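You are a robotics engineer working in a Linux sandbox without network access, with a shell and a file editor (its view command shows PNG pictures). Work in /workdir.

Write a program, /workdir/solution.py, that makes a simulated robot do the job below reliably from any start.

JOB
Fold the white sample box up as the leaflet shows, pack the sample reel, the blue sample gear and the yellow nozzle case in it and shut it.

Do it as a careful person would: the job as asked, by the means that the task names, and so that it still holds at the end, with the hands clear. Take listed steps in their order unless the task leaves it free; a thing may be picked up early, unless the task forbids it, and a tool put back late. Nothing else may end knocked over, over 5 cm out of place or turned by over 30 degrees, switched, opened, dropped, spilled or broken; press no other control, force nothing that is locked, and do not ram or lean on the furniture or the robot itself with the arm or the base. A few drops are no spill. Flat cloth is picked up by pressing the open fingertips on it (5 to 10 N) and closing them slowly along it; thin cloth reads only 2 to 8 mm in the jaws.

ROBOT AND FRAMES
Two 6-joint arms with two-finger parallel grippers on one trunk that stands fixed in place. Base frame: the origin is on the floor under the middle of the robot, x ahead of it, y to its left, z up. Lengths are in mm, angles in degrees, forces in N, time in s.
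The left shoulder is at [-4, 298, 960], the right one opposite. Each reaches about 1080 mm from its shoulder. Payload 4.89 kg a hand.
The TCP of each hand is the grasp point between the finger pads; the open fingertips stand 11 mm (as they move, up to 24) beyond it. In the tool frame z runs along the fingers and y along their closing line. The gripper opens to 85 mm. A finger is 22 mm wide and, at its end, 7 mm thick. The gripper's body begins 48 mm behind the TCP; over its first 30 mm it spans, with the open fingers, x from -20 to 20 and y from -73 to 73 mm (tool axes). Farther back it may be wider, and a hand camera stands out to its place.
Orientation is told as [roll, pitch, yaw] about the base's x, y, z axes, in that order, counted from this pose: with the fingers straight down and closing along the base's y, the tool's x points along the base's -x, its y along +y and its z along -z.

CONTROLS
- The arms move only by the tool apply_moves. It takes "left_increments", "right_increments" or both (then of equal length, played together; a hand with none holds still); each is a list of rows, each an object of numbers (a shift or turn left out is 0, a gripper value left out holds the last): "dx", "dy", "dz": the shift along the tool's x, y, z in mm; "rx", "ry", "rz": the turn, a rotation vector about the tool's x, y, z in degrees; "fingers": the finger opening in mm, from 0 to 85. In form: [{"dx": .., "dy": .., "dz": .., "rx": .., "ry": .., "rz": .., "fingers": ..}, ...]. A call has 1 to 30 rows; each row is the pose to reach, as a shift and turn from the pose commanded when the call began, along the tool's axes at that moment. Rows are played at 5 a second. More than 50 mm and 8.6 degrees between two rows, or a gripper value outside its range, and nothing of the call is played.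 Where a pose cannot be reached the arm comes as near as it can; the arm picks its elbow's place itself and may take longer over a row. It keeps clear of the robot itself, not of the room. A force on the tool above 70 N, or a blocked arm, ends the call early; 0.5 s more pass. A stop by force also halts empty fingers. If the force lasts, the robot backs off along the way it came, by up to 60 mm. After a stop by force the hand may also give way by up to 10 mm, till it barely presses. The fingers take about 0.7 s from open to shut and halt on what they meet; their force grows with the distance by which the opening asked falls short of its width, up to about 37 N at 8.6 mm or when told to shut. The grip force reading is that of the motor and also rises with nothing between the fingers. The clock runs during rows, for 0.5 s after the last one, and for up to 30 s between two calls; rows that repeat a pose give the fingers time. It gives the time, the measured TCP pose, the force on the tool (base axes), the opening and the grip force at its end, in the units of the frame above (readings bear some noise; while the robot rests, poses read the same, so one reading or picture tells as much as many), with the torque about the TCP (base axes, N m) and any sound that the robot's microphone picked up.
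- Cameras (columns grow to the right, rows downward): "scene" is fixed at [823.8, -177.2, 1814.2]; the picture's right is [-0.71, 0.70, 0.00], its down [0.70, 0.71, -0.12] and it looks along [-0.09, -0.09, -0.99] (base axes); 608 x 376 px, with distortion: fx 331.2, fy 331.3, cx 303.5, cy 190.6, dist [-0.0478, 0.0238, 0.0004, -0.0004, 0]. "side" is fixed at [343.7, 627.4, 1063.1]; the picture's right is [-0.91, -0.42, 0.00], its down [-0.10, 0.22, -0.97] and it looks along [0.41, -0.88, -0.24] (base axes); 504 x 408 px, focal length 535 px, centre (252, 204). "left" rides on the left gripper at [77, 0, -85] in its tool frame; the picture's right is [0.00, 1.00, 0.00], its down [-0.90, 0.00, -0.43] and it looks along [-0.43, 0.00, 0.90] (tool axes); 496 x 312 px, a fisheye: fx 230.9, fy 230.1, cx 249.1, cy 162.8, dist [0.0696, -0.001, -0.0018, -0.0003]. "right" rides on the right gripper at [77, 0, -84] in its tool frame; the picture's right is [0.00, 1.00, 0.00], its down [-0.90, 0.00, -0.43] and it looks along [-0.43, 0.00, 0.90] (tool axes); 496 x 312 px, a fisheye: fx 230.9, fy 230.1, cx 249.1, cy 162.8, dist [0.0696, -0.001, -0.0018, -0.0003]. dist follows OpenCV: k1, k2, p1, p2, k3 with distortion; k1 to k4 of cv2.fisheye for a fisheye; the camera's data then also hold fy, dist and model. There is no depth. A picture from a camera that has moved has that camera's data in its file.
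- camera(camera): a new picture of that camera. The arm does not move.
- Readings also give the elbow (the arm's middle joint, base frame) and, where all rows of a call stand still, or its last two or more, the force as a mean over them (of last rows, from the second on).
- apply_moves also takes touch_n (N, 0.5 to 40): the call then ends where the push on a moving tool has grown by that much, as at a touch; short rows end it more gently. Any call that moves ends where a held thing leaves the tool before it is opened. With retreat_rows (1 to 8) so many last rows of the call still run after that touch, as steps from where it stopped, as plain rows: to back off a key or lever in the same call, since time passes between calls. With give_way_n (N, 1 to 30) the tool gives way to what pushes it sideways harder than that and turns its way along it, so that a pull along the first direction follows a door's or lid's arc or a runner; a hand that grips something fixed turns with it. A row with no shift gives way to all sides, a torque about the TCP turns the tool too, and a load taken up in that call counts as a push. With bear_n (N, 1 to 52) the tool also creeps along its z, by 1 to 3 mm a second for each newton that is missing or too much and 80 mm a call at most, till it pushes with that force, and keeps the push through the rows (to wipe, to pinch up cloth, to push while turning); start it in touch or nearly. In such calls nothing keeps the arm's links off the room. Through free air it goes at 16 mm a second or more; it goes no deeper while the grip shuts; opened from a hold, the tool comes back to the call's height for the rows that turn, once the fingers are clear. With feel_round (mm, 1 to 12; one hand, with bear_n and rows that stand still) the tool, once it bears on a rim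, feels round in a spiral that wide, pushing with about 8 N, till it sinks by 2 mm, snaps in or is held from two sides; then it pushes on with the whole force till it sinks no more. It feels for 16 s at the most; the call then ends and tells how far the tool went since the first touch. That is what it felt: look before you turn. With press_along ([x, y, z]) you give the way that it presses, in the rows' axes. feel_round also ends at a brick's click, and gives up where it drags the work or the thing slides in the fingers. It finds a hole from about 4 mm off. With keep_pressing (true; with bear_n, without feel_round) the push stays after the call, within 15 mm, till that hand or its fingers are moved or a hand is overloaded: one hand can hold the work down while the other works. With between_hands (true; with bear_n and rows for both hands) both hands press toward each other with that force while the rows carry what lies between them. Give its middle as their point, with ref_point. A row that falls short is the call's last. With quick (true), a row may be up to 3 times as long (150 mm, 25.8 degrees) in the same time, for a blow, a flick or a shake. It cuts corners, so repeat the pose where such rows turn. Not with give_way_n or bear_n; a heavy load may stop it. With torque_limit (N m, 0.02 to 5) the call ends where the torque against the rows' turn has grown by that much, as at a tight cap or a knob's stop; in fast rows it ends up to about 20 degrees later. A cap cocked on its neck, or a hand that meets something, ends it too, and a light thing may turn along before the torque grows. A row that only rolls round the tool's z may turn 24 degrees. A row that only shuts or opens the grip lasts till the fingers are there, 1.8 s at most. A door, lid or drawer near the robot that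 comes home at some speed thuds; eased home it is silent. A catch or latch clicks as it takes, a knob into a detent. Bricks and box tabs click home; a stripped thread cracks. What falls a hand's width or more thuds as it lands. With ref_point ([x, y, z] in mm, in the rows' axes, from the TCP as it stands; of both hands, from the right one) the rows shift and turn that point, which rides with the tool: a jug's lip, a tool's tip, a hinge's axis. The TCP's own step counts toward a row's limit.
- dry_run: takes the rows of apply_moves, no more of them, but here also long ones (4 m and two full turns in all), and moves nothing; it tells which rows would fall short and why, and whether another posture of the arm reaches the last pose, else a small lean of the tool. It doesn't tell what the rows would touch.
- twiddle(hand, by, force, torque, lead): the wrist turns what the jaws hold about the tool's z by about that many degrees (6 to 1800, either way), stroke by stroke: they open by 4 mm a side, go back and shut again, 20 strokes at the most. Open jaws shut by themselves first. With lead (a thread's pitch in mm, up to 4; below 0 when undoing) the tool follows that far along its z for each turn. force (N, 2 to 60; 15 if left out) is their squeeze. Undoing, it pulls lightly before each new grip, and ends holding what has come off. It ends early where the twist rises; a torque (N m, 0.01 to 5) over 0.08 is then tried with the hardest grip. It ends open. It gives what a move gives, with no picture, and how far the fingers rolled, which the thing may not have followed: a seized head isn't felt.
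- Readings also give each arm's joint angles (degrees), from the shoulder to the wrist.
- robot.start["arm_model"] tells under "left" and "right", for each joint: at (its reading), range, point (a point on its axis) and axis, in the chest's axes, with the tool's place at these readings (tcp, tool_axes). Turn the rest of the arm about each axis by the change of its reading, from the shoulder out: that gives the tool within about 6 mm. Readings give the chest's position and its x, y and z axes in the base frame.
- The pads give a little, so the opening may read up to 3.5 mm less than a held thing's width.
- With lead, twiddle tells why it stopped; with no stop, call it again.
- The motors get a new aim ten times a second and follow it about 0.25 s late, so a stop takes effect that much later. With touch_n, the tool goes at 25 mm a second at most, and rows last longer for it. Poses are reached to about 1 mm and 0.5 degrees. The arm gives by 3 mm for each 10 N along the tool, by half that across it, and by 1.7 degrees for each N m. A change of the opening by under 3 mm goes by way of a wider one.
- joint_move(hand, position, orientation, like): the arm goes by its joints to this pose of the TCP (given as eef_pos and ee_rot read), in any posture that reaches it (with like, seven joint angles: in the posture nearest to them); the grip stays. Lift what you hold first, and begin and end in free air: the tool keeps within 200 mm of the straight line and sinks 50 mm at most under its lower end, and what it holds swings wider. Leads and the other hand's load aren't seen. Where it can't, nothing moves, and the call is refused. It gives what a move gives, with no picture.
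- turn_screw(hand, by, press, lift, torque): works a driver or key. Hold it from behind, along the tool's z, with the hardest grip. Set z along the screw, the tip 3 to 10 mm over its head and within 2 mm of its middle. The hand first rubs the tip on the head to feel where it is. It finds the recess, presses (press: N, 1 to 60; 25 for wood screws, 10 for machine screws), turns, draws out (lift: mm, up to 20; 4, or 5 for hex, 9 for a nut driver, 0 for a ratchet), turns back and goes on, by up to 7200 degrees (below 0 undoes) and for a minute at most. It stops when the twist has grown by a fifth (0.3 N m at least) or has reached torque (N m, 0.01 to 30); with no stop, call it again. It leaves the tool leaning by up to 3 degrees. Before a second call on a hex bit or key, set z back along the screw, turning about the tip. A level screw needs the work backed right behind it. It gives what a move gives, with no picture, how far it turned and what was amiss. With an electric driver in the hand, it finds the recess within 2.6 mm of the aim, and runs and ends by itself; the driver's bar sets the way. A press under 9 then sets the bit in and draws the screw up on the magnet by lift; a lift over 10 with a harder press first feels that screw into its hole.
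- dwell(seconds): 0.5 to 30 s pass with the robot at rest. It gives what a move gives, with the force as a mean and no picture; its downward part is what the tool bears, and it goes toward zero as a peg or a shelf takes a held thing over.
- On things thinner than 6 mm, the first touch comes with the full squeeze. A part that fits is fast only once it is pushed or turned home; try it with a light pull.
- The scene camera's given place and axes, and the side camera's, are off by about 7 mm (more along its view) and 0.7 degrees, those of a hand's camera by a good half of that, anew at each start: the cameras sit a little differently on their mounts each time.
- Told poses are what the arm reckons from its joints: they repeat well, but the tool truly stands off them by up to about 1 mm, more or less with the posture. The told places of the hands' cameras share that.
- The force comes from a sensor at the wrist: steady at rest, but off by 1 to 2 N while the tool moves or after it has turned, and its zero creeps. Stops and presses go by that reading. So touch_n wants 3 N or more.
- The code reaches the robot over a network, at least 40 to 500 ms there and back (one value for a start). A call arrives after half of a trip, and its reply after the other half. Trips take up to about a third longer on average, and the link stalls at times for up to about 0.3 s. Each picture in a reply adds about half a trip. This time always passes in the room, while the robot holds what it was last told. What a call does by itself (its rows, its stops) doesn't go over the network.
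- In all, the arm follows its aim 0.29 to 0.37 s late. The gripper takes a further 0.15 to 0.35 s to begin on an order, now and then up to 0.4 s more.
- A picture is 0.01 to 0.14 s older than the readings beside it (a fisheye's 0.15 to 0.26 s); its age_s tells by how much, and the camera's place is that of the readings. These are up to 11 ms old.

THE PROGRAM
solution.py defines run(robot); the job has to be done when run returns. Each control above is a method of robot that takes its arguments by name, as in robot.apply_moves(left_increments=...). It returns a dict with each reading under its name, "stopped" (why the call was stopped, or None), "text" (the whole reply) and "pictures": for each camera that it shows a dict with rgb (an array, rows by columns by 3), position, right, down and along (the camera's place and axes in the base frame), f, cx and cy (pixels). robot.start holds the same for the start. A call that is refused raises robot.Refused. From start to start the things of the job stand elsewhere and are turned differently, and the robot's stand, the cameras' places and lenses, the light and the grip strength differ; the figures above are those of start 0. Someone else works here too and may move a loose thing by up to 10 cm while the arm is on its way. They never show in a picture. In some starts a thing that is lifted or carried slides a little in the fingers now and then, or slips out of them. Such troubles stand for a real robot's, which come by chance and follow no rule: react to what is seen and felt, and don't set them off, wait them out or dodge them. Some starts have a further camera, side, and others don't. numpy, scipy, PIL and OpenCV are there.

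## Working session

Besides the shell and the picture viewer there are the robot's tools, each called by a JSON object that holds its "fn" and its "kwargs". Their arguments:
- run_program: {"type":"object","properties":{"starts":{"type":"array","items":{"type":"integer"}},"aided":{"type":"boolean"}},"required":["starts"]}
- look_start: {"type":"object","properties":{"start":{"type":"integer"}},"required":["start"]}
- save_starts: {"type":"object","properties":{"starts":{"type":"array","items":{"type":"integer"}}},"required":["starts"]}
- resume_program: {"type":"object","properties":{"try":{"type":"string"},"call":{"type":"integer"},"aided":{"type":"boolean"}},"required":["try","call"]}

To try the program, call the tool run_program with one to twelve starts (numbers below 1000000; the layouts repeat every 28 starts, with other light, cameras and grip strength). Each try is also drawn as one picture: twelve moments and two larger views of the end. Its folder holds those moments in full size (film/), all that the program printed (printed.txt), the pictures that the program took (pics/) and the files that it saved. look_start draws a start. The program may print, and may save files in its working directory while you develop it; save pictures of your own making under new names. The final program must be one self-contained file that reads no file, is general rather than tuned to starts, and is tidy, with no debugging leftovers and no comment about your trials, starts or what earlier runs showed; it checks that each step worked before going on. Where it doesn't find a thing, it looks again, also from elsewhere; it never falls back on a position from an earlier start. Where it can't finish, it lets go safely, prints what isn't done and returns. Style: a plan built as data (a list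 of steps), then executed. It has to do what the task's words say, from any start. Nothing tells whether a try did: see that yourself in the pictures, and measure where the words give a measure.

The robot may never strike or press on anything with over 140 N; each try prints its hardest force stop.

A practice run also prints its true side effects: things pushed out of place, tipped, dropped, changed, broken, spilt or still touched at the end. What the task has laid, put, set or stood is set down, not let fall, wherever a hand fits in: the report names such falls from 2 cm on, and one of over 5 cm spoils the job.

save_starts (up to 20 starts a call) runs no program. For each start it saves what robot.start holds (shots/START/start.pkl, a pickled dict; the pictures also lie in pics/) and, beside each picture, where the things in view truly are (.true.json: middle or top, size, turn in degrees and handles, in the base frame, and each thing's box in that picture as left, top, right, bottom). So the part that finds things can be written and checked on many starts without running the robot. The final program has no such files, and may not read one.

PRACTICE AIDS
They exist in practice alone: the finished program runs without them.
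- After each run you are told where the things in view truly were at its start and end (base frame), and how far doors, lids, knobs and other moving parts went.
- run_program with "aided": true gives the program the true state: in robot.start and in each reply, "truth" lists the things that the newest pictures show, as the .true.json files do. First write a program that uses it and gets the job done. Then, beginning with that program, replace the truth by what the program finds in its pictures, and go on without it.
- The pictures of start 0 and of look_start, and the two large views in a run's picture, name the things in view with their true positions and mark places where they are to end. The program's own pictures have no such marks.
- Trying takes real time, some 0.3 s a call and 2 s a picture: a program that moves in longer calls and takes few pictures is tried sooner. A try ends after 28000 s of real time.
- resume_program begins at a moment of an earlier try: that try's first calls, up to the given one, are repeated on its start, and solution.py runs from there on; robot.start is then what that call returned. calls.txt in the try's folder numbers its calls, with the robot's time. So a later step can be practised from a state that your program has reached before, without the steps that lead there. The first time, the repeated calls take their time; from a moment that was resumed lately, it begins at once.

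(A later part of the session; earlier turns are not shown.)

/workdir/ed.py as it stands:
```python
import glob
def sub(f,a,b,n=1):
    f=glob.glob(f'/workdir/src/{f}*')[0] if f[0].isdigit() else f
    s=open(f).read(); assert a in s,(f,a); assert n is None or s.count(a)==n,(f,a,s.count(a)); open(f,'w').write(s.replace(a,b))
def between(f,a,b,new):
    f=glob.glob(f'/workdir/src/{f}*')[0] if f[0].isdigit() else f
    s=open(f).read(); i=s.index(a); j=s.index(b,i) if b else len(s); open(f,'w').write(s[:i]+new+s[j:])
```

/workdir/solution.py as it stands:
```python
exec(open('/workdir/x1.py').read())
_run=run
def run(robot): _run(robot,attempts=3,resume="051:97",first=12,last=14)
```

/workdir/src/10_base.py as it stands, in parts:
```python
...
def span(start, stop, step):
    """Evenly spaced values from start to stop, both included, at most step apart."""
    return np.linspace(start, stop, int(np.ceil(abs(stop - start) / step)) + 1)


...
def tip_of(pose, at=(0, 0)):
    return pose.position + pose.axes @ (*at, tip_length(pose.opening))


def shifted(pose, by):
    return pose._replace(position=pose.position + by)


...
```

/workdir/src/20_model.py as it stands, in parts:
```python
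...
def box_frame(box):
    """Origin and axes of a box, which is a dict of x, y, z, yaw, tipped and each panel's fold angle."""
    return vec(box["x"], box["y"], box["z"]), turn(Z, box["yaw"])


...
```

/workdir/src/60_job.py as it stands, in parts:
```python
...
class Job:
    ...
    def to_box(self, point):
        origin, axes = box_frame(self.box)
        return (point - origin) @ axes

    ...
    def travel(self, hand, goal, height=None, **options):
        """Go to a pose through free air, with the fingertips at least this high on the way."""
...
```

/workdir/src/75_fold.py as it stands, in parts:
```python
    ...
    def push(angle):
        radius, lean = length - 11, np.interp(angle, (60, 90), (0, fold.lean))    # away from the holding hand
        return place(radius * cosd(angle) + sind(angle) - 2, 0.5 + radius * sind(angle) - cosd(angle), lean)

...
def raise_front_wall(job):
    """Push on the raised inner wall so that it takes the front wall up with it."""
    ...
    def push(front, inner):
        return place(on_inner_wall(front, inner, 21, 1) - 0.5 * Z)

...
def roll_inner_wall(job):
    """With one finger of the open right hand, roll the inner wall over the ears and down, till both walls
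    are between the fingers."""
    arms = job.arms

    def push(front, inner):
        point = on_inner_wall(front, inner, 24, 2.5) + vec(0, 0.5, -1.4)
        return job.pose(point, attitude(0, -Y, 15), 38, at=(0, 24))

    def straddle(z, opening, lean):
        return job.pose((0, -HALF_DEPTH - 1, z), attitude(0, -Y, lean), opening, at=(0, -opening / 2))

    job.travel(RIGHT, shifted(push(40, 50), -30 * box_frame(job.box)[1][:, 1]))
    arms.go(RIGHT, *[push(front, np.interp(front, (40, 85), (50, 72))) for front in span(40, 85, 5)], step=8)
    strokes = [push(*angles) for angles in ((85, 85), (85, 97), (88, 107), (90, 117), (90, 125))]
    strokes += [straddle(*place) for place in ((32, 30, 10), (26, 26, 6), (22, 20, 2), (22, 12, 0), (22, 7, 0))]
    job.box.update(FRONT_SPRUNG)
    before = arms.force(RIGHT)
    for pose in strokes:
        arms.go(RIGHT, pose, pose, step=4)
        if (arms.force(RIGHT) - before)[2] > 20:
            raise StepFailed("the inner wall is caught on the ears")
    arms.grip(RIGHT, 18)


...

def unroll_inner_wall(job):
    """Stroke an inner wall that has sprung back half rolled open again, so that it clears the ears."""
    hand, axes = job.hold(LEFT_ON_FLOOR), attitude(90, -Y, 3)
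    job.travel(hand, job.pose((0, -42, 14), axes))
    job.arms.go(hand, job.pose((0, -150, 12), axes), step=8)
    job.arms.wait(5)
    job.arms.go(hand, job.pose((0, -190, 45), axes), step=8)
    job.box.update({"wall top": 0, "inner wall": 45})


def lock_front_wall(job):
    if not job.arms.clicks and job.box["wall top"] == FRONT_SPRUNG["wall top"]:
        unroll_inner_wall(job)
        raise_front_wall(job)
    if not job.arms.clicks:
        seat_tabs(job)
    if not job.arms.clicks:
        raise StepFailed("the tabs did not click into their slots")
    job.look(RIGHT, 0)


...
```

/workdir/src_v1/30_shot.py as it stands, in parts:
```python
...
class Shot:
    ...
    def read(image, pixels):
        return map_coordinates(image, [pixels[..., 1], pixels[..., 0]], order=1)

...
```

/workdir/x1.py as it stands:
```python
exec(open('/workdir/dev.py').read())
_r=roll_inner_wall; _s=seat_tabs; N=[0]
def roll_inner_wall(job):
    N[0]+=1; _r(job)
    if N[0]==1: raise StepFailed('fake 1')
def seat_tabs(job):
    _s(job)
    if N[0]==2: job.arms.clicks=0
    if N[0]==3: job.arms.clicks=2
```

View /workdir/runs/053_start97/film.png

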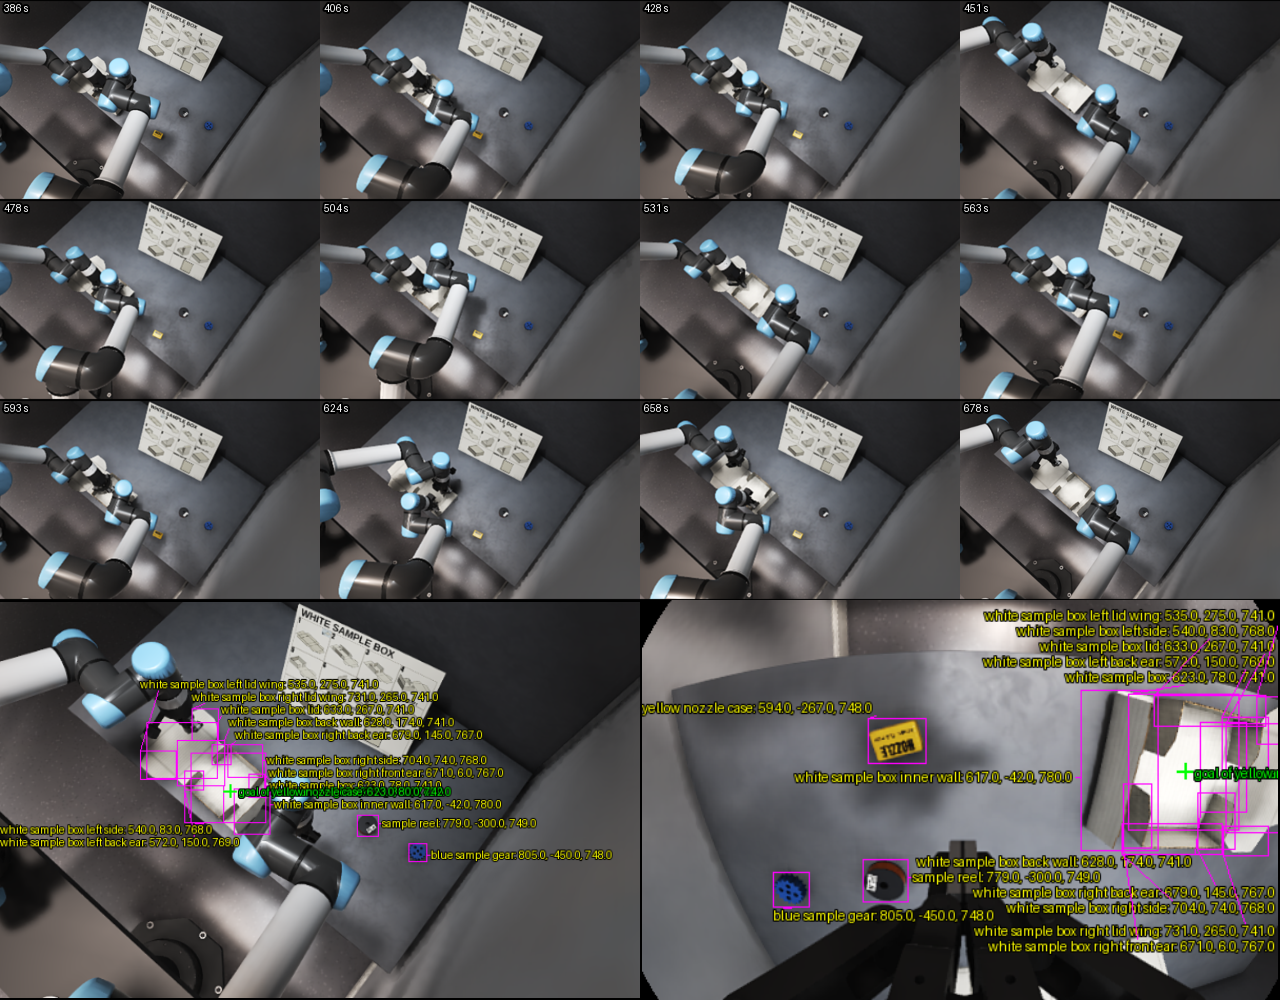

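```bash
cd /workdir && ./lg 053:97 | cut -c1-230 | head -190
```

```text
STEP 12 call 194 t=0 lock the front wall  
 [195] travel<square_sides:89 R[-111.1,-39.7,37.9]F[0.4,0.0,-0.3]w0.0 | LS=88 RS=87 LF=86 RF=84 LB=87 RB=86 FW=46 IW=44 box[613,76,741,0,0] reel[779,-300,749,0,0] gear[805,-450,748,0,0] case[594,-267,748,-76,0]
 [196] square_sides:90<seat_tabs:148 R[-90.8,-40.1,38.4]F[-0.5,0.2,0.2]w0.0 | LS=91 LF=89 stopped in row 9 (right hand): TOUCH; the com
 [197] square_sides:91<seat_tabs:148 R[-106.0,-39.8,75.2]F[-0.1,0.2,-0.6]w0.0 |
 [199] square_sides:90<seat_tabs:148 R[93.2,-40.4,38.6]F[2.4,-0.1,0.5]w0.0 | RS=92 RF=89 stopped in row 9 (right hand): TOUCH; the com
 [200] square_sides:91<seat_tabs:148 R[105.9,-40.7,74.7]F[0.1,0.1,-0.1]w0.0 |
 [202] travel<roll_inner_wall:132 R[-0.5,-168.5,53.2]F[0.6,0.9,-1.4]w38.0 | RS=90
 [203] roll_inner_wall:133<seat_tabs:149 R[-0.2,-76.0,61.1]F[0.7,-0.6,-0.4]w38.0 | LS=89 FW=90 WT=5 IW=57
 [204] roll_inner_wall:139<seat_tabs:149 R[0.2,-73.8,56.7]F[-1.1,0.1,0.1]w38.0 | WT=7 IW=69
 [205] roll_inner_wall:139<seat_tabs:149 R[0.3,-72.8,52.2]F[-1.3,0.2,1.6]w38.0 | WT=10 IW=81
 [206] roll_inner_wall:139<seat_tabs:149 R[0.1,-70.2,47.6]F[0.6,-0.4,1.5]w38.0 | WT=11 IW=92
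 [207] roll_inner_wall:139<seat_tabs:149 R[0.5,-69.4,41.9]F[0.5,0.7,1.5]w38.0 | IW=108
 [208] roll_inner_wall:139<seat_tabs:149 R[0.2,-70.9,39.1]F[0.2,1.4,1.3]w38.0 | IW=115
 [209] roll_inner_wall:139<seat_tabs:149 R[-0.2,-56.2,34.3]F[-0.4,-2.4,1.7]w30.8 | WT=8 IW=117
 [210] roll_inner_wall:139<seat_tabs:149 R[0.4,-59.5,30.2]F[-0.8,-8.0,5.6]w24.4 | IW=131
 [211] roll_inner_wall:139<seat_tabs:149 R[-0.2,-61.4,23.2]F[-0.4,-3.0,1.6]w20.8 | WT=14 IW=138
 [212] roll_inner_wall:139<seat_tabs:149 R[-0.3,-65.4,22.4]F[0.2,-3.1,1.9]w13.2 | WT=37 IW=129 stopped in row 2 (right hand): the held thing left the tool; the commanded pose is now the measured one
 [213] roll_inner_wall:139<seat_tabs:149 R[-0.2,-65.1,22.6]F[-0.2,-6.4,0.1]w13.2 | WT=33 IW=133 stopped in row 1 (right hand): the held thing left the tool; the commanded pose is now the measured one
 [214] roll_inner_wall:139<seat_tabs:149 R[-0.1,-65.2,22.5]F[-1.1,-5.5,0.8]w13.2 |
 [215] roll_inner_wall:139<seat_tabs:149 R[-0.1,-68.6,22.6]F[-2.5,-9.1,2.1]w6.0 | WT=54 IW=126
 [216] grip<roll_inner_wall:142 R[-0.6,-68.3,22.8]F[-0.4,1.4,0.3]w18.4 | WT=42 IW=124
 [217] back_off:43<recover:62 L[-2.0,7.8,14.7]F[-1.0,-0.1,-1.0]w0.0 | WT=38 IW=119 box[613,70,741,0,0]
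 [218] back_off:44<recover:62 L[-1.9,30.5,47.5]F[-0.7,-0.2,-0.8]w0.0 |
 [219] grip<back_off:42 R[-0.2,-68.5,22.8]F[0.3,0.5,0.6]w33.6 | FW=88 WT=36 IW=110
 [220] back_off:43<recover:62 R[0.8,-65.0,41.9]F[0.5,-0.2,-0.6]w34.0 | FW=85 WT=32 IW=99 BW=2 box[613,67,747,0,4]
 [221] back_off:44<recover:62 R[0.8,-65.1,82.0]F[0.2,0.3,-0.8]w33.6 | FW=52 WT=27 IW=78 BW=0 box[613,85,741,0,0]
 LOOK 228 left 0.79 err x-0.9 y-0.1 z+0.1 yaw+0.0 
 LOOK 231 left 0.77 err x-1.0 y-0.1 z+0.1 yaw-0.1 
 LOOK 237 right 0.83 err x-0.6 y+0.7 z+0.1 yaw+0.3 
 [238] hold<unroll_inner_wall:173 L[0.9,10.4,75.6]F[-0.2,0.3,-0.2]w0.0 |
 [239] hold<unroll_inner_wall:173 L[0.7,10.2,7.9]F[-0.6,0.0,1.6]w0.0 | stopped in row 17 (left hand): TOUCH; the com
 [240] press<hold L[0.7,10.6,7.3]F[-7.1,-0.4,30.5]w0.0 |
 LOOK 243 right 0.89 err x-0.6 y+0.9 z+0.1 yaw+0.2 
 [244] travel<unroll_inner_wall:174 R[0.0,-41.5,14.3]F[-0.5,-1.8,-0.5]w0.0 | FW=49
 [245] unroll_inner_wall:175<lock_front_wall:183 R[0.7,-149.9,12.2]F[-0.6,-0.8,-0.4]w0.0 | LF=85 RF=84 FW=-0 WT=6 IW=14 box[614,79,741,-1,0]
 [246] wait<unroll_inner_wall:176 L[2.6,7.5,7.4]F[-2.1,-6.5,30.3]w0.0 R[0.8,-149.8,12.2]F[-0.3,-1.0,-0.3]w0.0 |
 [247] unroll_inner_wall:177<lock_front_wall:183 R[-0.1,-190.0,45.0]F[-0.4,-1.2,-0.7]w0.0 | FW=12 WT=15 IW=35
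 [250] square_sides:90<raise_front_wall:104 R[-91.6,-39.7,38.0]F[-0.1,0.2,0.1]w0.0 | stopped in row 9 (right hand): TOUCH; the com
 [251] square_sides:91<raise_front_wall:104 R[-106.1,-40.1,74.8]F[-0.4,0.0,-0.3]w0.0 |
 [253] square_sides:90<raise_front_wall:104 R[93.8,-39.8,38.1]F[2.1,0.7,-0.9]w0.0 | FW=6 stopped in row 9 (right hand): TOUCH; the com
 [254] square_sides:91<raise_front_wall:104 R[106.3,-40.0,75.0]F[-0.1,-0.4,-0.4]w0.0 | FW=12
 [257] raise_front_wall:113<lock_front_wall:184 R[-0.1,-139.2,18.9]F[-2.1,-3.3,-0.5]w0.0 | FW=4 WT=29 IW=78
 [258] raise_front_wall:114<lock_front_wall:184 R[0.1,-66.7,64.9]F[-0.8,-1.8,-0.5]w0.0 | RS=87 FW=39 IW=82
 [259] raise_front_wall:115<lock_front_wall:184 R[0.5,-65.9,57.2]F[-1.6,-2.1,1.1]w0.0 | RF=86 FW=36 WT=31 IW=90
 [260] raise_front_wall:116<lock_front_wall:184 R[-0.2,-150.9,61.4]F[-1.2,-1.5,-1.3]w0.0 | FW=12 WT=16 IW=36
 LOOK 264 right 0.84 err x-1.5 y+0.8 z+0.1 yaw-0.0 FW=17(12)
 [265] back_off:43<recover:62 L[-0.7,14.1,14.5]F[-0.4,0.2,-0.2]w0.0 | box[613,81,741,-1,0]
 [266] back_off:44<recover:62 L[-0.6,37.1,47.3]F[0.0,-0.4,-0.6]w0.0 |
 LOOK 273 left 0.87 err x-0.0 y+0.2 z+0.1 yaw+0.1 
 LOOK 276 left 0.91 err x+0.1 y+0.3 z+0.1 yaw+0.2 
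 LOOK 282 right 0.80 err x-0.9 y+0.6 z+0.1 yaw+0.1 
 [283] hold<seat_tabs:148 L[1.0,10.2,75.7]F[-0.1,0.0,-0.2]w0.0 |
 [284] hold<seat_tabs:148 L[0.5,9.6,7.8]F[-0.3,-0.5,1.4]w0.0 | stopped in row 17 (left hand): TOUCH; the com
 [285] press<hold L[0.8,9.9,7.3]F[-6.3,-0.5,28.3]w0.0 |
 LOOK 288 right 0.82 err x-1.5 y+0.7 z+0.1 yaw+0.0 
 [290] square_sides:90<seat_tabs:148 R[-91.4,-40.2,38.5]F[-0.4,-0.1,-0.3]w0.0 | stopped in row 9 (right hand): TOUCH; the com
 [291] square_sides:91<seat_tabs:148 R[-104.9,-39.7,74.6]F[0.3,0.1,-0.4]w0.0 |
 [292] travel<square_sides:89 R[111.4,-39.3,38.9]F[0.2,-0.2,0.4]w0.0 | box[615,81,741,-1,0]
 [293] square_sides:90<seat_tabs:148 R[94.3,-39.6,38.3]F[0.8,0.5,-0.7]w0.0 | RS=91 FW=9 stopped in row 9 (right hand): TOUCH; the com
 [294] square_sides:91<seat_tabs:148 R[106.2,-39.2,74.8]F[-0.1,0.2,-0.9]w0.0 | FW=12
 [297] roll_inner_wall:133<seat_tabs:149 R[0.4,-76.4,60.5]F[0.0,0.0,-1.6]w38.0 | FW=24 WT=28 IW=79
 [298] roll_inner_wall:139<seat_tabs:149 R[0.3,-73.8,56.4]F[-0.6,0.7,-1.6]w38.0 | IW=85
 [299] roll_inner_wall:139<seat_tabs:149 R[0.5,-73.0,50.9]F[0.1,0.5,-1.1]w38.0 | FW=20 WT=31 IW=91
 [300] roll_inner_wall:139<seat_tabs:149 R[0.4,-70.4,45.3]F[-0.3,0.7,-1.4]w38.0 | WT=33 IW=98
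 [301] roll_inner_wall:139<seat_tabs:149 R[0.5,-69.8,40.8]F[0.9,0.9,-1.0]w38.0 | FW=17 IW=103
 [302] roll_inner_wall:139<seat_tabs:149 R[0.4,-70.9,37.6]F[0.2,1.0,-1.4]w38.0 | FW=13 WT=35 IW=106
 [303] roll_inner_wall:139<seat_tabs:149 R[0.4,-56.3,34.3]F[0.0,-0.5,-0.5]w30.0 | LF=94 RF=94 FW=24 WT=38 IW=113
 [304] roll_inner_wall:139<seat_tabs:149 R[0.4,-58.0,27.7]F[-0.3,0.4,-0.5]w26.0 | LF=90 RF=90 FW=20 IW=119
 [305] roll_inner_wall:139<seat_tabs:149 R[0.1,-60.4,22.0]F[0.4,-0.3,0.0]w20.0 | FW=17 IW=124
 [306] roll_inner_wall:139<seat_tabs:149 R[-0.2,-64.9,21.6]F[0.0,0.4,0.1]w12.0 | RS=89 LF=88 RF=88
 [307] roll_inner_wall:139<seat_tabs:149 R[-0.2,-67.3,21.8]F[-0.4,0.5,-0.1]w7.2 | FW=13
 [308] grip<roll_inner_wall:142 R[-0.7,-67.2,22.3]F[-0.5,0.4,-0.3]w18.0 | LF=86 RF=85 FW=9
 [309] seat_tabs:150<lock_front_wall:186 R[-38.0,-67.4,25.5]F[-0.5,-0.1,0.3]w18.0 | WT=36
 [310] grip<seat_tabs:151 R[-38.6,-67.5,25.8]F[-1.0,0.1,0.3]w8.4 | LF=88 RF=88 FW=17
 [311] let_go<seat_tabs:152 L[0.8,10.1,30.4]F[0.1,0.1,-0.4]w0.0 |
 [316] seat_tabs:156<lock_front_wall:186 L[29.3,-66.2,69.7]F[1.6,0.7,1.0]w0.0 |
 [317] seat_tabs:157<lock_front_wall:186 L[29.4,-66.5,49.8]F[-1.1,0.1,0.8]w0.0 | LS=88 RS=91 FW=15 box[618,82,742,0,1] stopped in row 6 (left hand): TOUCH; the comm
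 [318] press<seat_tabs:161 L[29.8,-67.1,42.1]F[-4.0,0.5,18.5]w0.0 | box[622,79,742,-3,1]
 [319] grip<seat_tabs:162 R[-38.5,-67.7,26.3]F[-0.8,-0.7,-0.5]w2.0 | LF=92
 [320] grip<seat_tabs:163 R[-38.3,-67.1,25.7]F[-1.7,-0.5,0.1]w8.0 | LF=89 FW=8
 [321] press<seat_tabs:161 L[30.2,-67.5,41.8]F[-5.4,1.0,24.8]w0.0 | BW=-2
 [322] grip<seat_tabs:162 R[-38.4,-67.3,26.4]F[-1.0,-1.3,-0.3]w2.0 | LF=93 FW=6 WT=33 IW=119
 [323] grip<seat_tabs:163 R[-39.1,-67.2,25.9]F[-1.8,0.4,0.3]w8.0 | LF=89 FW=1
 [324] press<seat_tabs:161 L[30.3,-67.8,41.5]F[-6.4,0.3,27.0]w0.0 |
 [325] grip<seat_tabs:162 R[-38.6,-67.2,25.8]F[0.1,-0.6,-0.5]w2.0 | LF=93 WT=21 IW=68
 [326] grip<seat_tabs:163 R[-38.9,-67.4,27.6]F[-1.7,-0.5,-0.1]w8.0 | LF=89
 [327] press<seat_tabs:161 L[30.3,-68.0,41.5]F[-7.7,1.4,31.7]w0.0 |
 [328] grip<seat_tabs:162 R[-38.2,-67.1,27.1]F[-1.0,-0.2,-0.2]w2.0 | LS=86 LF=93
 [329] grip<seat_tabs:163 R[-38.9,-67.3,27.5]F[-1.4,-0.2,-0.5]w8.0 | LF=89
 [330] seat_tabs:164<lock_front_wall:186 L[28.8,-66.6,43.2]F[-0.6,0.0,-0.5]w0.0 | RF=85 FW=12
 [331] grip<seat_tabs:165 R[-38.3,-67.3,27.0]F[-1.0,0.3,-1.0]w30.0 | LF=86
 [336] grip<back_off:42 R[-38.3,-67.3,99.4]F[-1.6,0.3,-0.9]w44.8 |
 [337] back_off:43<recover:62 R[-38.3,-67.4,119.5]F[-1.1,0.1,-1.2]w44.8 |
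 [338] back_off:44<recover:62 R[-51.3,-67.6,157.0]F[-1.0,0.3,-1.2]w44.8 |
 LOOK 343 left 0.70 failed err x-1.5 y-0.1 z+0.1 yaw-0.1 
 LOOK 343 left 0.85 err x-1.5 y+0.0 z+0.1 yaw-0.1 
 LOOK 346 left 0.93 err x-0.8 y+0.5 z+0.1 yaw-0.1 
FAILED lock the front wall
```

```bash
cd /workdir && cat > /tmp/e.py <<'E'
from ed import *
between('75','def unroll_inner_wall','def lock_front_wall','')
sub('75','''    if not job.arms.clicks and job.box["wall top"] == FRONT_SPRUNG["wall top"]:
        unroll_inner_wall(job)
        raise_front_wall(job)
''','',1)
between('75','    job.travel(RIGHT, shifted(push(40, 50)','    strokes += [straddle','''    if job.box["wall top"]:    # once rolled, it is too limp to take the front wall along: the other finger does that
        approach = [straddle(38, 60, 40), straddle(44, 60, 40)]
        strokes = [straddle(*place) for place in ((44, 42, 30), (44, 34, 22), (39, 32, 15))]
    else:
        approach = [push(front, np.interp(front, (40, 85), (50, 72))) for front in span(40, 85, 5)]
        strokes = [push(*angles) for angles in ((85, 85), (85, 97), (88, 107), (90, 117), (90, 125))]
    run_up = 170 + job.to_box(tip_of(approach[0]))[1]
    job.travel(RIGHT, shifted(approach[0], -run_up * box_frame(job.box)[1][:, 1]))
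    arms.go(RIGHT, *approach, step=8)
''')
E
PYTHONPATH=. python3 /tmp/e.py && sed -n '/^def roll_inner_wall/,/^def on_lid/p' src/75*.py
```

```text
def roll_inner_wall(job):
    """With one finger of the open right hand, roll the inner wall over the ears and down, till both walls
    are between the fingers."""
    arms = job.arms

    def push(front, inner):
        point = on_inner_wall(front, inner, 24, 2.5) + vec(0, 0.5, -1.4)
        return job.pose(point, attitude(0, -Y, 15), 38, at=(0, 24))

    def straddle(z, opening, lean):
        return job.pose((0, -HALF_DEPTH - 1, z), attitude(0, -Y, lean), opening, at=(0, -opening / 2))

    if job.box["wall top"]:    # once rolled, it is too limp to take the front wall along: the other finger does that
        approach = [straddle(38, 60, 40), straddle(44, 60, 40)]
        strokes = [straddle(*place) for place in ((44, 42, 30), (44, 34, 22), (39, 32, 15))]
    else:
        approach = [push(front, np.interp(front, (40, 85), (50, 72))) for front in span(40, 85, 5)]
        strokes = [push(*angles) for angles in ((85, 85), (85, 97), (88, 107), (90, 117), (90, 125))]
    run_up = 170 + job.to_box(tip_of(approach[0]))[1]
    job.travel(RIGHT, shifted(approach[0], -run_up * box_frame(job.box)[1][:, 1]))
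    arms.go(RIGHT, *approach, step=8)
    strokes += [straddle(*place) for place in ((32, 30, 10), (26, 26, 6), (22, 20, 2), (22, 12, 0), (22, 7, 0))]
    job.box.update(FRONT_SPRUNG)
    before = arms.force(RIGHT)
    for pose in strokes:
        arms.go(RIGHT, pose, pose, step=4)
        if (arms.force(RIGHT) - before)[2] > 20:
            raise StepFailed("the inner wall is caught on the ears")
    arms.grip(RIGHT, 18)


def seat_tabs(job):
    """Roll the inner wall in, pinch the double wall and press on its top till the tabs click into their slots."""
    arms = job.arms
    square_sides(job, job.hold(LEFT_ON_FLOOR))
    roll_inner_wall(job)
    arms.go(RIGHT, job.pose((-38, -67.3, 26), attitude(0, -X, 18), 18), step=8)
    arms.grip(RIGHT, 8)
    job.let_go()
    pressing = attitude(-178, X, 10)
    job.travel(LEFT, job.pose((60, 120, 110), attitude(-90)))
    job.travel(LEFT, job.pose((60, 80, 110), pressing))
    arms.go(LEFT, job.pose((40, -66, 68), pressing, at=(CORNER, 0)))
    arms.shift(LEFT, -25 * Z, step=5, touch_n=4)
    job.box.update(FRONT_LOCKED)
    for force in (20, 24, 28, 32):
        if arms.clicks < 2:
            arms.press(LEFT, force, keep_pressing=True)
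            arms.grip(RIGHT, 0)
            arms.grip(RIGHT, 8)
    arms.shift(LEFT, 16 * Z)
    arms.grip(RIGHT, 30)
    job.rise(RIGHT, 100)
    job.travel(LEFT, job.pose((60, 120, 110), attitude(-90)))
    job.stand_by(LEFT)


def lock_front_wall(job):
    if not job.arms.clicks:
        seat_tabs(job)
    if not job.arms.clicks:
        raise StepFailed("the tabs did not click into their slots")
    job.look(RIGHT, 0)


def on_lid(back, lid, distance, gap=1):
```

```bash
cd /workdir && cat > /tmp/e.py <<'E'
from ed import *
between('75','    if job.box["wall top"]:','    job.box.update(FRONT_SPRUNG)','''    if job.box["wall top"]:    # once rolled, it is too limp to take the front wall along: the other finger does that
        approach = [straddle(32, 70, 40), straddle(44, 60, 40)]
        strokes = [straddle(*place) for place in ((44, 42, 30), (44, 34, 22), (39, 32, 15))]
    else:
        approach = [push(front, np.interp(front, (40, 85), (50, 72))) for front in span(40, 85, 5)]
        strokes = [push(*angles) for angles in ((85, 85), (85, 97), (88, 107), (90, 117), (90, 125))]
    strokes += [straddle(*place) for place in ((32, 30, 10), (26, 26, 6), (22, 20, 2), (22, 12, 0), (22, 7, 0))]
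    run_up = 170 + job.to_box(tip_of(approach[0]))[1]
    job.travel(RIGHT, shifted(approach[0], -run_up * box_frame(job.box)[1][:, 1]))
    arms.go(RIGHT, *approach, step=8)
''')
E
PYTHONPATH=. python3 /tmp/e.py && python3 fake.py 2>&1 | tail -5
```

```text
Traceback (most recent call last):
  File "/workdir/fake.py", line 91, in <module>
    for n in eval(sys.argv[1]): rehearse(n,**eval('dict(%s)'%(sys.argv[2] if len(sys.argv)>2 else '')))
                  ~~~~~~~~^^^
IndexError: list index out of range
```

{"fn": "resume_program", "kwargs": {"try": "051_start97", "call": 194, "aided": true}}

```text
start 97: the program ran to its end; ended at 740 s after 178 calls; force stops 0; side effects: none; picture: runs/054_start97/film.png
truly, at the start (base frame, mm): white sample box middle [716.0, 22.0, 741.0], turned -25.0 degrees; sample reel middle [779.0, -300.0, 749.0], turned -14.0 degrees; white sample box inside top [716.0, 23.0, 742.0], turned -25.0 degrees; blue sample gear middle [805.0, -450.0, 748.0], turned -107.0 degrees; yellow nozzle case middle [594.0, -267.0, 748.0], turned -76.0 degrees; white sample box left side middle [618.0, 67.0, 741.0], turned to -0.0 degrees (shut 90.0, open 0.0); white sample box left front ear middle [578.0, -20.0, 741.0], turned to -0.0 degrees (shut 90.0, open 0.0); white sample box front wall middle [675.0, -65.0, 741.0], turned to -0.0 degrees (shut 90.0, open 0.0); white sample box wall top middle [663.0, -91.0, 741.0], turned to -0.0 degrees (shut 90.0, open 0.0); white sample box left back ear middle [659.0, 154.0, 741.0], turned to 0.0 degrees (shut 90.0, open 0.0); white sample box back wall middle [756.0, 109.0, 741.0], turned to -0.0 degrees (shut 90.0, open 0.0); white sample box inner wall middle [651.0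, -117.0, 741.0], turned to -0.0 degrees (shut 90.0, open 0.0); white sample box right side middle [813.0, -23.0, 741.0], turned to -0.0 degrees (shut 90.0, open 0.0); white sample box right front ear middle [772.0, -111.0, 741.0], turned to -0.0 degrees (shut 90.0, open 0.0); white sample box right back ear middle [853.0, 64.0, 741.0], turned to 0.0 degrees (shut 90.0, open 0.0); white sample box left lid wing middle [708.0, 238.0, 741.0], turned to 0.0 degrees (shut 90.0, open 0.0)
truly, at the end (base frame, mm): white sample box middle [617.0, 93.0, 741.0], turned -1.0 degrees; sample reel middle [779.0, -300.0, 749.0], turned -14.0 degrees; white sample box inside top [617.0, 94.0, 742.0], turned -1.0 degrees; blue sample gear middle [805.0, -450.0, 748.0], turned -107.0 degrees; yellow nozzle case middle [594.0, -267.0, 748.0], turned -76.0 degrees; white sample box wall top middle [616.0, 25.0, 794.0], turned to 93.1 degrees (shut 90.0, open 0.0); white sample box lid flap middle [621.0, 323.0, 872.0], turned to 1.2 degrees (shut 90.0, open 0.0); white sample box right side middle [698.0, 92.0, 768.0], turned to 90.1 degrees (shut 90.0, open 0.0); white sample box inner wall middle [616.0, 28.0, 768.0], turned to 86.1 degrees (shut 90.0, open 0.0); white sample box front wall middle [616.0, 23.0, 768.0], turned to 89.5 degrees (shut 90.0, open 0.0); white sample box right front ear middle [668.0, 25.0, 767.0], turned to 89.6 degrees (shut 90.0, open 0.0); white sample box right back ear middle [671.0, 161.0, 767.0], turned to 87.3 degrees (shut 90.0, open 0.0); white sample box left front ear middle [565.0, 26.0, 767.0], turned to 89.6 degrees (shut 90.0, open 0.0); white sample box left side middle [537.0, 94.0, 768.0], turned to 90.4 degrees (shut 90.0, open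 0.0); white sample box left back ear middle [566.0, 162.0, 767.0], turned to 87.6 degrees (shut 90.0, open 0.0); white sample box lid middle [620.0, 255.0, 816.0], turned to -0.1 degrees (shut 90.0, open 0.0)
truly, parts that move: white sample box left side turns from 90 (shut) to 0 (open) degrees: -0 at the start, -0 to 91.4 on the way, 90.4 at the end; white sample box left front ear turns from 90 (shut) to 0 (open) degrees: -0 at the start, -0 to 90.9 on the way, 89.6 at the end; white sample box front wall turns from 90 (shut) to 0 (open) degrees: -0 at the start, -0 to 90.5 on the way, 89.5 at the end; white sample box wall top turns from 90 (shut) to 0 (open) degrees: -0 at the start, -0 to 95.9 on the way, 93.1 at the end; white sample box left back ear turns from 90 (shut) to 0 (open) degrees: 0 at the start, 0 to 87.6 on the way, 87.6 at the end; white sample box back wall turns from 90 (shut) to 0 (open) degrees: -0 at the start, -2.7 to 39.2 on the way, 39.2 at the end; white sample box inner wall turns from 90 (shut) to 0 (open) degrees: -0 at the start, -0 to 140.4 on the way, 86.1 at the end; white sample box right side turns from 90 (shut) to 0 (open) degrees: -0 at the start, -0 to 91.5 on the way, 90.1 at the end
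Could not lock the front wall: fake 1
Could not lock the front wall: the tabs did not click into their slots
```

```bash
cd /workdir && ./mk final && awk 'length>120{print FILENAME": "FNR": "length}' solution.py; python3 -m pyflakes solution.py 2>&1 | head; python3 - <<'E'
import ast,re
s=open('/workdir/solution.py').read()
t=ast.parse(s)
names=set()
for n in ast.walk(t):
    if isinstance(n,(ast.FunctionDef,ast.ClassDef)): names.add(n.name)
    if isinstance(n,ast.Name) and isinstance(n.ctx,ast.Store): names.add(n.id)
    if isinstance(n,ast.arg): names.add(n.arg)
    if isinstance(n,ast.Attribute) and isinstance(n.ctx,ast.Store): names.add(n.attr)
for n in sorted(names):
    if len(re.findall(r'\b'+n+r'\b',s))<2: print('unused',n)
E
cp solution.py solution_v055.py
```

```text
python3.13: No module named pyflakes
unused run
unused sees
```

{"fn": "run_program", "kwargs": {"starts": [114,115]}}

```text
start 114: the program ran to its end; ended at 1020 s after 457 calls; force stops 0; side effects: none; picture: runs/055_start114/film.png
truly, at the start (base frame, mm): white sample box middle [767.0, -145.0, 741.0], turned 14.0 degrees; sample reel middle [628.0, -406.0, 749.0], turned 54.0 degrees; white sample box inside top [767.0, -144.0, 742.0], turned 14.0 degrees; blue sample gear middle [758.0, -446.0, 748.0], turned 117.0 degrees; yellow nozzle case middle [930.0, -309.0, 748.0], turned 179.0 degrees; white sample box left lid wing middle [625.0, 17.0, 741.0], turned to 0.0 degrees (shut 90.0, open 0.0); white sample box left back ear middle [640.0, -79.0, 741.0], turned to 0.0 degrees (shut 90.0, open 0.0); white sample box lid middle [721.0, 38.0, 741.0], turned to 0.0 degrees (shut 90.0, open 0.0); white sample box lid flap middle [699.0, 123.0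, 741.0], turned to 0.0 degrees (shut 90.0, open 0.0); white sample box back wall middle [744.0, -52.0, 741.0], turned to -0.0 degrees (shut 90.0, open 0.0); white sample box left side middle [663.0, -172.0, 741.0], turned to -0.0 degrees (shut 90.0, open 0.0); white sample box left front ear middle [687.0, -265.0, 741.0], turned to -0.0 degrees (shut 90.0, open 0.0); white sample box right lid wing middle [815.0, 65.0, 741.0], turned to 0.0 degrees (shut 90.0, open 0.0); white sample box right back ear middle [848.0, -26.0, 741.0], turned to 0.0 degrees (shut 90.0, open 0.0); white sample box right side middle [872.0, -119.0, 741.0], turned to -0.0 degrees (shut 90.0, open 0.0); white sample box front wall middle [791.0, -239.0, 741.0], turned to -0.0 degrees (shut 90.0, open 0.0)
truly, at the end (base frame, mm): white sample box middle [661.0, 73.0, 741.0], turned -3.0 degrees; sample reel middle [648.0, 47.0, 751.0], turned 2.0 degrees; white sample box inside top [661.0, 74.0, 742.0], turned -3.0 degrees; blue sample gear middle [650.0, 101.0, 750.0], turned -105.0 degrees; yellow nozzle case middle [703.0, 74.0, 750.0], turned 177.0 degrees; white sample box wall top middle [658.0, 6.0, 794.0], turned to 84.4 degrees (shut 90.0, open 0.0); white sample box front wall middle [658.0, 4.0, 768.0], turned to 89.5 degrees (shut 90.0, open 0.0); white sample box inner wall middle [658.0, 9.0, 768.0], turned to 94.8 degrees (shut 90.0, open 0.0); white sample box lid flap middle [658.0, 12.0, 771.0], turned to 87.3 degrees (shut 90.0, open 0.0); white sample box right front ear middle [710.0, 4.0, 767.0], turned to 89.6 degrees (shut 90.0, open 0.0); white sample box left front ear middle [606.0, 8.0, 767.0], turned to 89.6 degrees (shut 90.0, open 0.0); white sample box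 lid middle [661.0, 79.0, 794.0], turned to 92.6 degrees (shut 90.0, open 0.0); white sample box right lid wing middle [736.0, 72.0, 773.0], turned to 95.5 degrees (shut 90.0, open 0.0); white sample box right side middle [742.0, 70.0, 768.0], turned to 89.9 degrees (shut 90.0, open 0.0); white sample box left lid wing middle [585.0, 79.0, 773.0], turned to 94.9 degrees (shut 90.0, open 0.0); white sample box left side middle [580.0, 77.0, 768.0], turned to 90.0 degrees (shut 90.0, open 0.0)
truly, parts that move: white sample box left lid wing turns from 90 (shut) to 0 (open) degrees: 0 at the start, 0 to 159 on the way, 94.9 at the end; white sample box left back ear turns from 90 (shut) to 0 (open) degrees: 0 at the start, -27.7 to 169.3 on the way, 89.5 at the end; white sample box lid turns from 90 (shut) to 0 (open) degrees: 0 at the start, -1 to 92.6 on the way, 92.6 at the end; white sample box lid flap turns from 90 (shut) to 0 (open) degrees: 0 at the start, 0 to 109 on the way, 87.3 at the end; white sample box back wall turns from 90 (shut) to 0 (open) degrees: -0 at the start, -2.6 to 90.5 on the way, 87.8 at the end; white sample box left side turns from 90 (shut) to 0 (open) degrees: -0 at the start, -0 to 149.9 on the way, 90 at the end; white sample box left front ear turns from 90 (shut) to 0 (open) degrees: -0 at the start, -27.7 to 164.4 on the way, 89.6 at the end; white sample box right lid wing turns from 90 (shut) to 0 (open) degrees: 0 at the start, 0 to 159.9 on the way, 95.5 at the end
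The box is folded, packed and shut.

start 115: the program ran to its end; ended at 1049 s after 442 calls; force stops 0; side effects: none; picture: runs/055_start115/film.png
truly, at the start (base frame, mm): white sample box middle [751.0, -21.0, 741.0], turned 0.0 degrees; sample reel middle [830.0, -321.0, 749.0], turned 108.0 degrees; white sample box inside top [751.0, -20.0, 742.0], turned 0.0 degrees; blue sample gear middle [833.0, -453.0, 748.0], turned -34.0 degrees; yellow nozzle case middle [681.0, -349.0, 748.0], turned 3.0 degrees; white sample box left back ear middle [645.0, 75.0, 741.0], turned to 0.0 degrees (shut 90.0, open 0.0); white sample box left lid wing middle [655.0, 172.0, 741.0], turned to 0.0 degrees (shut 90.0, open 0.0); white sample box left side middle [644.0, -20.0, 741.0], turned to -0.0 degrees (shut 90.0, open 0.0); white sample box back wall middle [752.0, 75.0, 741.0], turned to -0.0 degrees (shut 90.0, open 0.0); white sample box lid middle [752.0, 168.0, 741.0], turned to 0.0 degrees (shut 90.0, open 0.0); white sample box left front ear middle [643.0, -117.0, 741.0], turned to -0.0 degrees (shut 90.0, open 0.0); white sample box lid flap middle [753.0, 256.0, 741.0], turned to 0.0 degrees (shut 90.0, open 0.0); white sample box front wall middle [751.0, -117.0, 741.0], turned to -0.0 degrees (shut 90.0, open 0.0); white sample box right back ear middle [859.0, 74.0, 741.0], turned to 0.0 degrees (shut 90.0, open 0.0); white sample box right lid wing middle [850.0, 171.0, 741.0], turned to 0.0 degrees (shut 90.0, open 0.0); white sample box wall top middle [750.0, -146.0, 741.0], turned to -0.0 degrees (shut 90.0, open 0.0)
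truly, at the end (base frame, mm): white sample box middle [718.0, 74.0, 741.0], turned -1.0 degrees; sample reel middle [705.0, 48.0, 751.0], turned 46.0 degrees; white sample box inside top [718.0, 75.0, 742.0], turned -1.0 degrees; blue sample gear middle [707.0, 103.0, 750.0], turned 85.0 degrees; yellow nozzle case middle [758.0, 76.0, 750.0], turned -1.0 degrees; white sample box wall top middle [716.0, 7.0, 794.0], turned to 86.3 degrees (shut 90.0, open 0.0); white sample box front wall middle [716.0, 4.0, 768.0], turned to 89.5 degrees (shut 90.0, open 0.0); white sample box inner wall middle [716.0, 10.0, 768.0], turned to 92.9 degrees (shut 90.0, open 0.0); white sample box lid flap middle [716.0, 13.0, 770.0], turned to 87.0 degrees (shut 90.0, open 0.0); white sample box left front ear middle [664.0, 8.0, 767.0], turned to 89.6 degrees (shut 90.0, open 0.0); white sample box right front ear middle [768.0, 6.0, 768.0], turned to 89.6 degrees (shut 90.0, open 0.0); white sample box lid middle [718.0, 80.0, 793.0], turned to 92.8 degrees (shut 90.0, open 0.0); white sample box left lid wing middle [642.0, 78.0, 773.0], turned to 95.2 degrees (shut 90.0, open 0.0); white sample box right lid wing middle [794.0, 75.0, 773.0], turned to 94.1 degrees (shut 90.0, open 0.0); white sample box left side middle [637.0, 76.0, 768.0], turned to 90.0 degrees (shut 90.0, open 0.0); white sample box right side middle [799.0, 72.0, 768.0], turned to 89.5 degrees (shut 90.0, open 0.0)
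truly, parts that move: white sample box left back ear turns from 90 (shut) to 0 (open) degrees: 0 at the start, -27.7 to 168.6 on the way, 89.5 at the end; white sample box left lid wing turns from 90 (shut) to 0 (open) degrees: 0 at the start, 0 to 159.5 on the way, 95.2 at the end; white sample box left side turns from 90 (shut) to 0 (open) degrees: -0 at the start, -0 to 149.6 on the way, 90 at the end; white sample box back wall turns from 90 (shut) to 0 (open) degrees: -0 at the start, -2.6 to 90.5 on the way, 87.8 at the end; white sample box lid turns from 90 (shut) to 0 (open) degrees: 0 at the start, -1.2 to 92.8 on the way, 92.8 at the end; white sample box left front ear turns from 90 (shut) to 0 (open) degrees: -0 at the start, -27.7 to 163.5 on the way, 89.6 at the end; white sample box lid flap turns from 90 (shut) to 0 (open) degrees: 0 at the start, 0 to 108 on the way, 87 at the end; white sample box front wall turns from 90 (shut) to 0 (open) degrees: -0 at the start, -0.2 to 90.5 on the way, 89.5 at the end
The box is folded, packed and shut.
```

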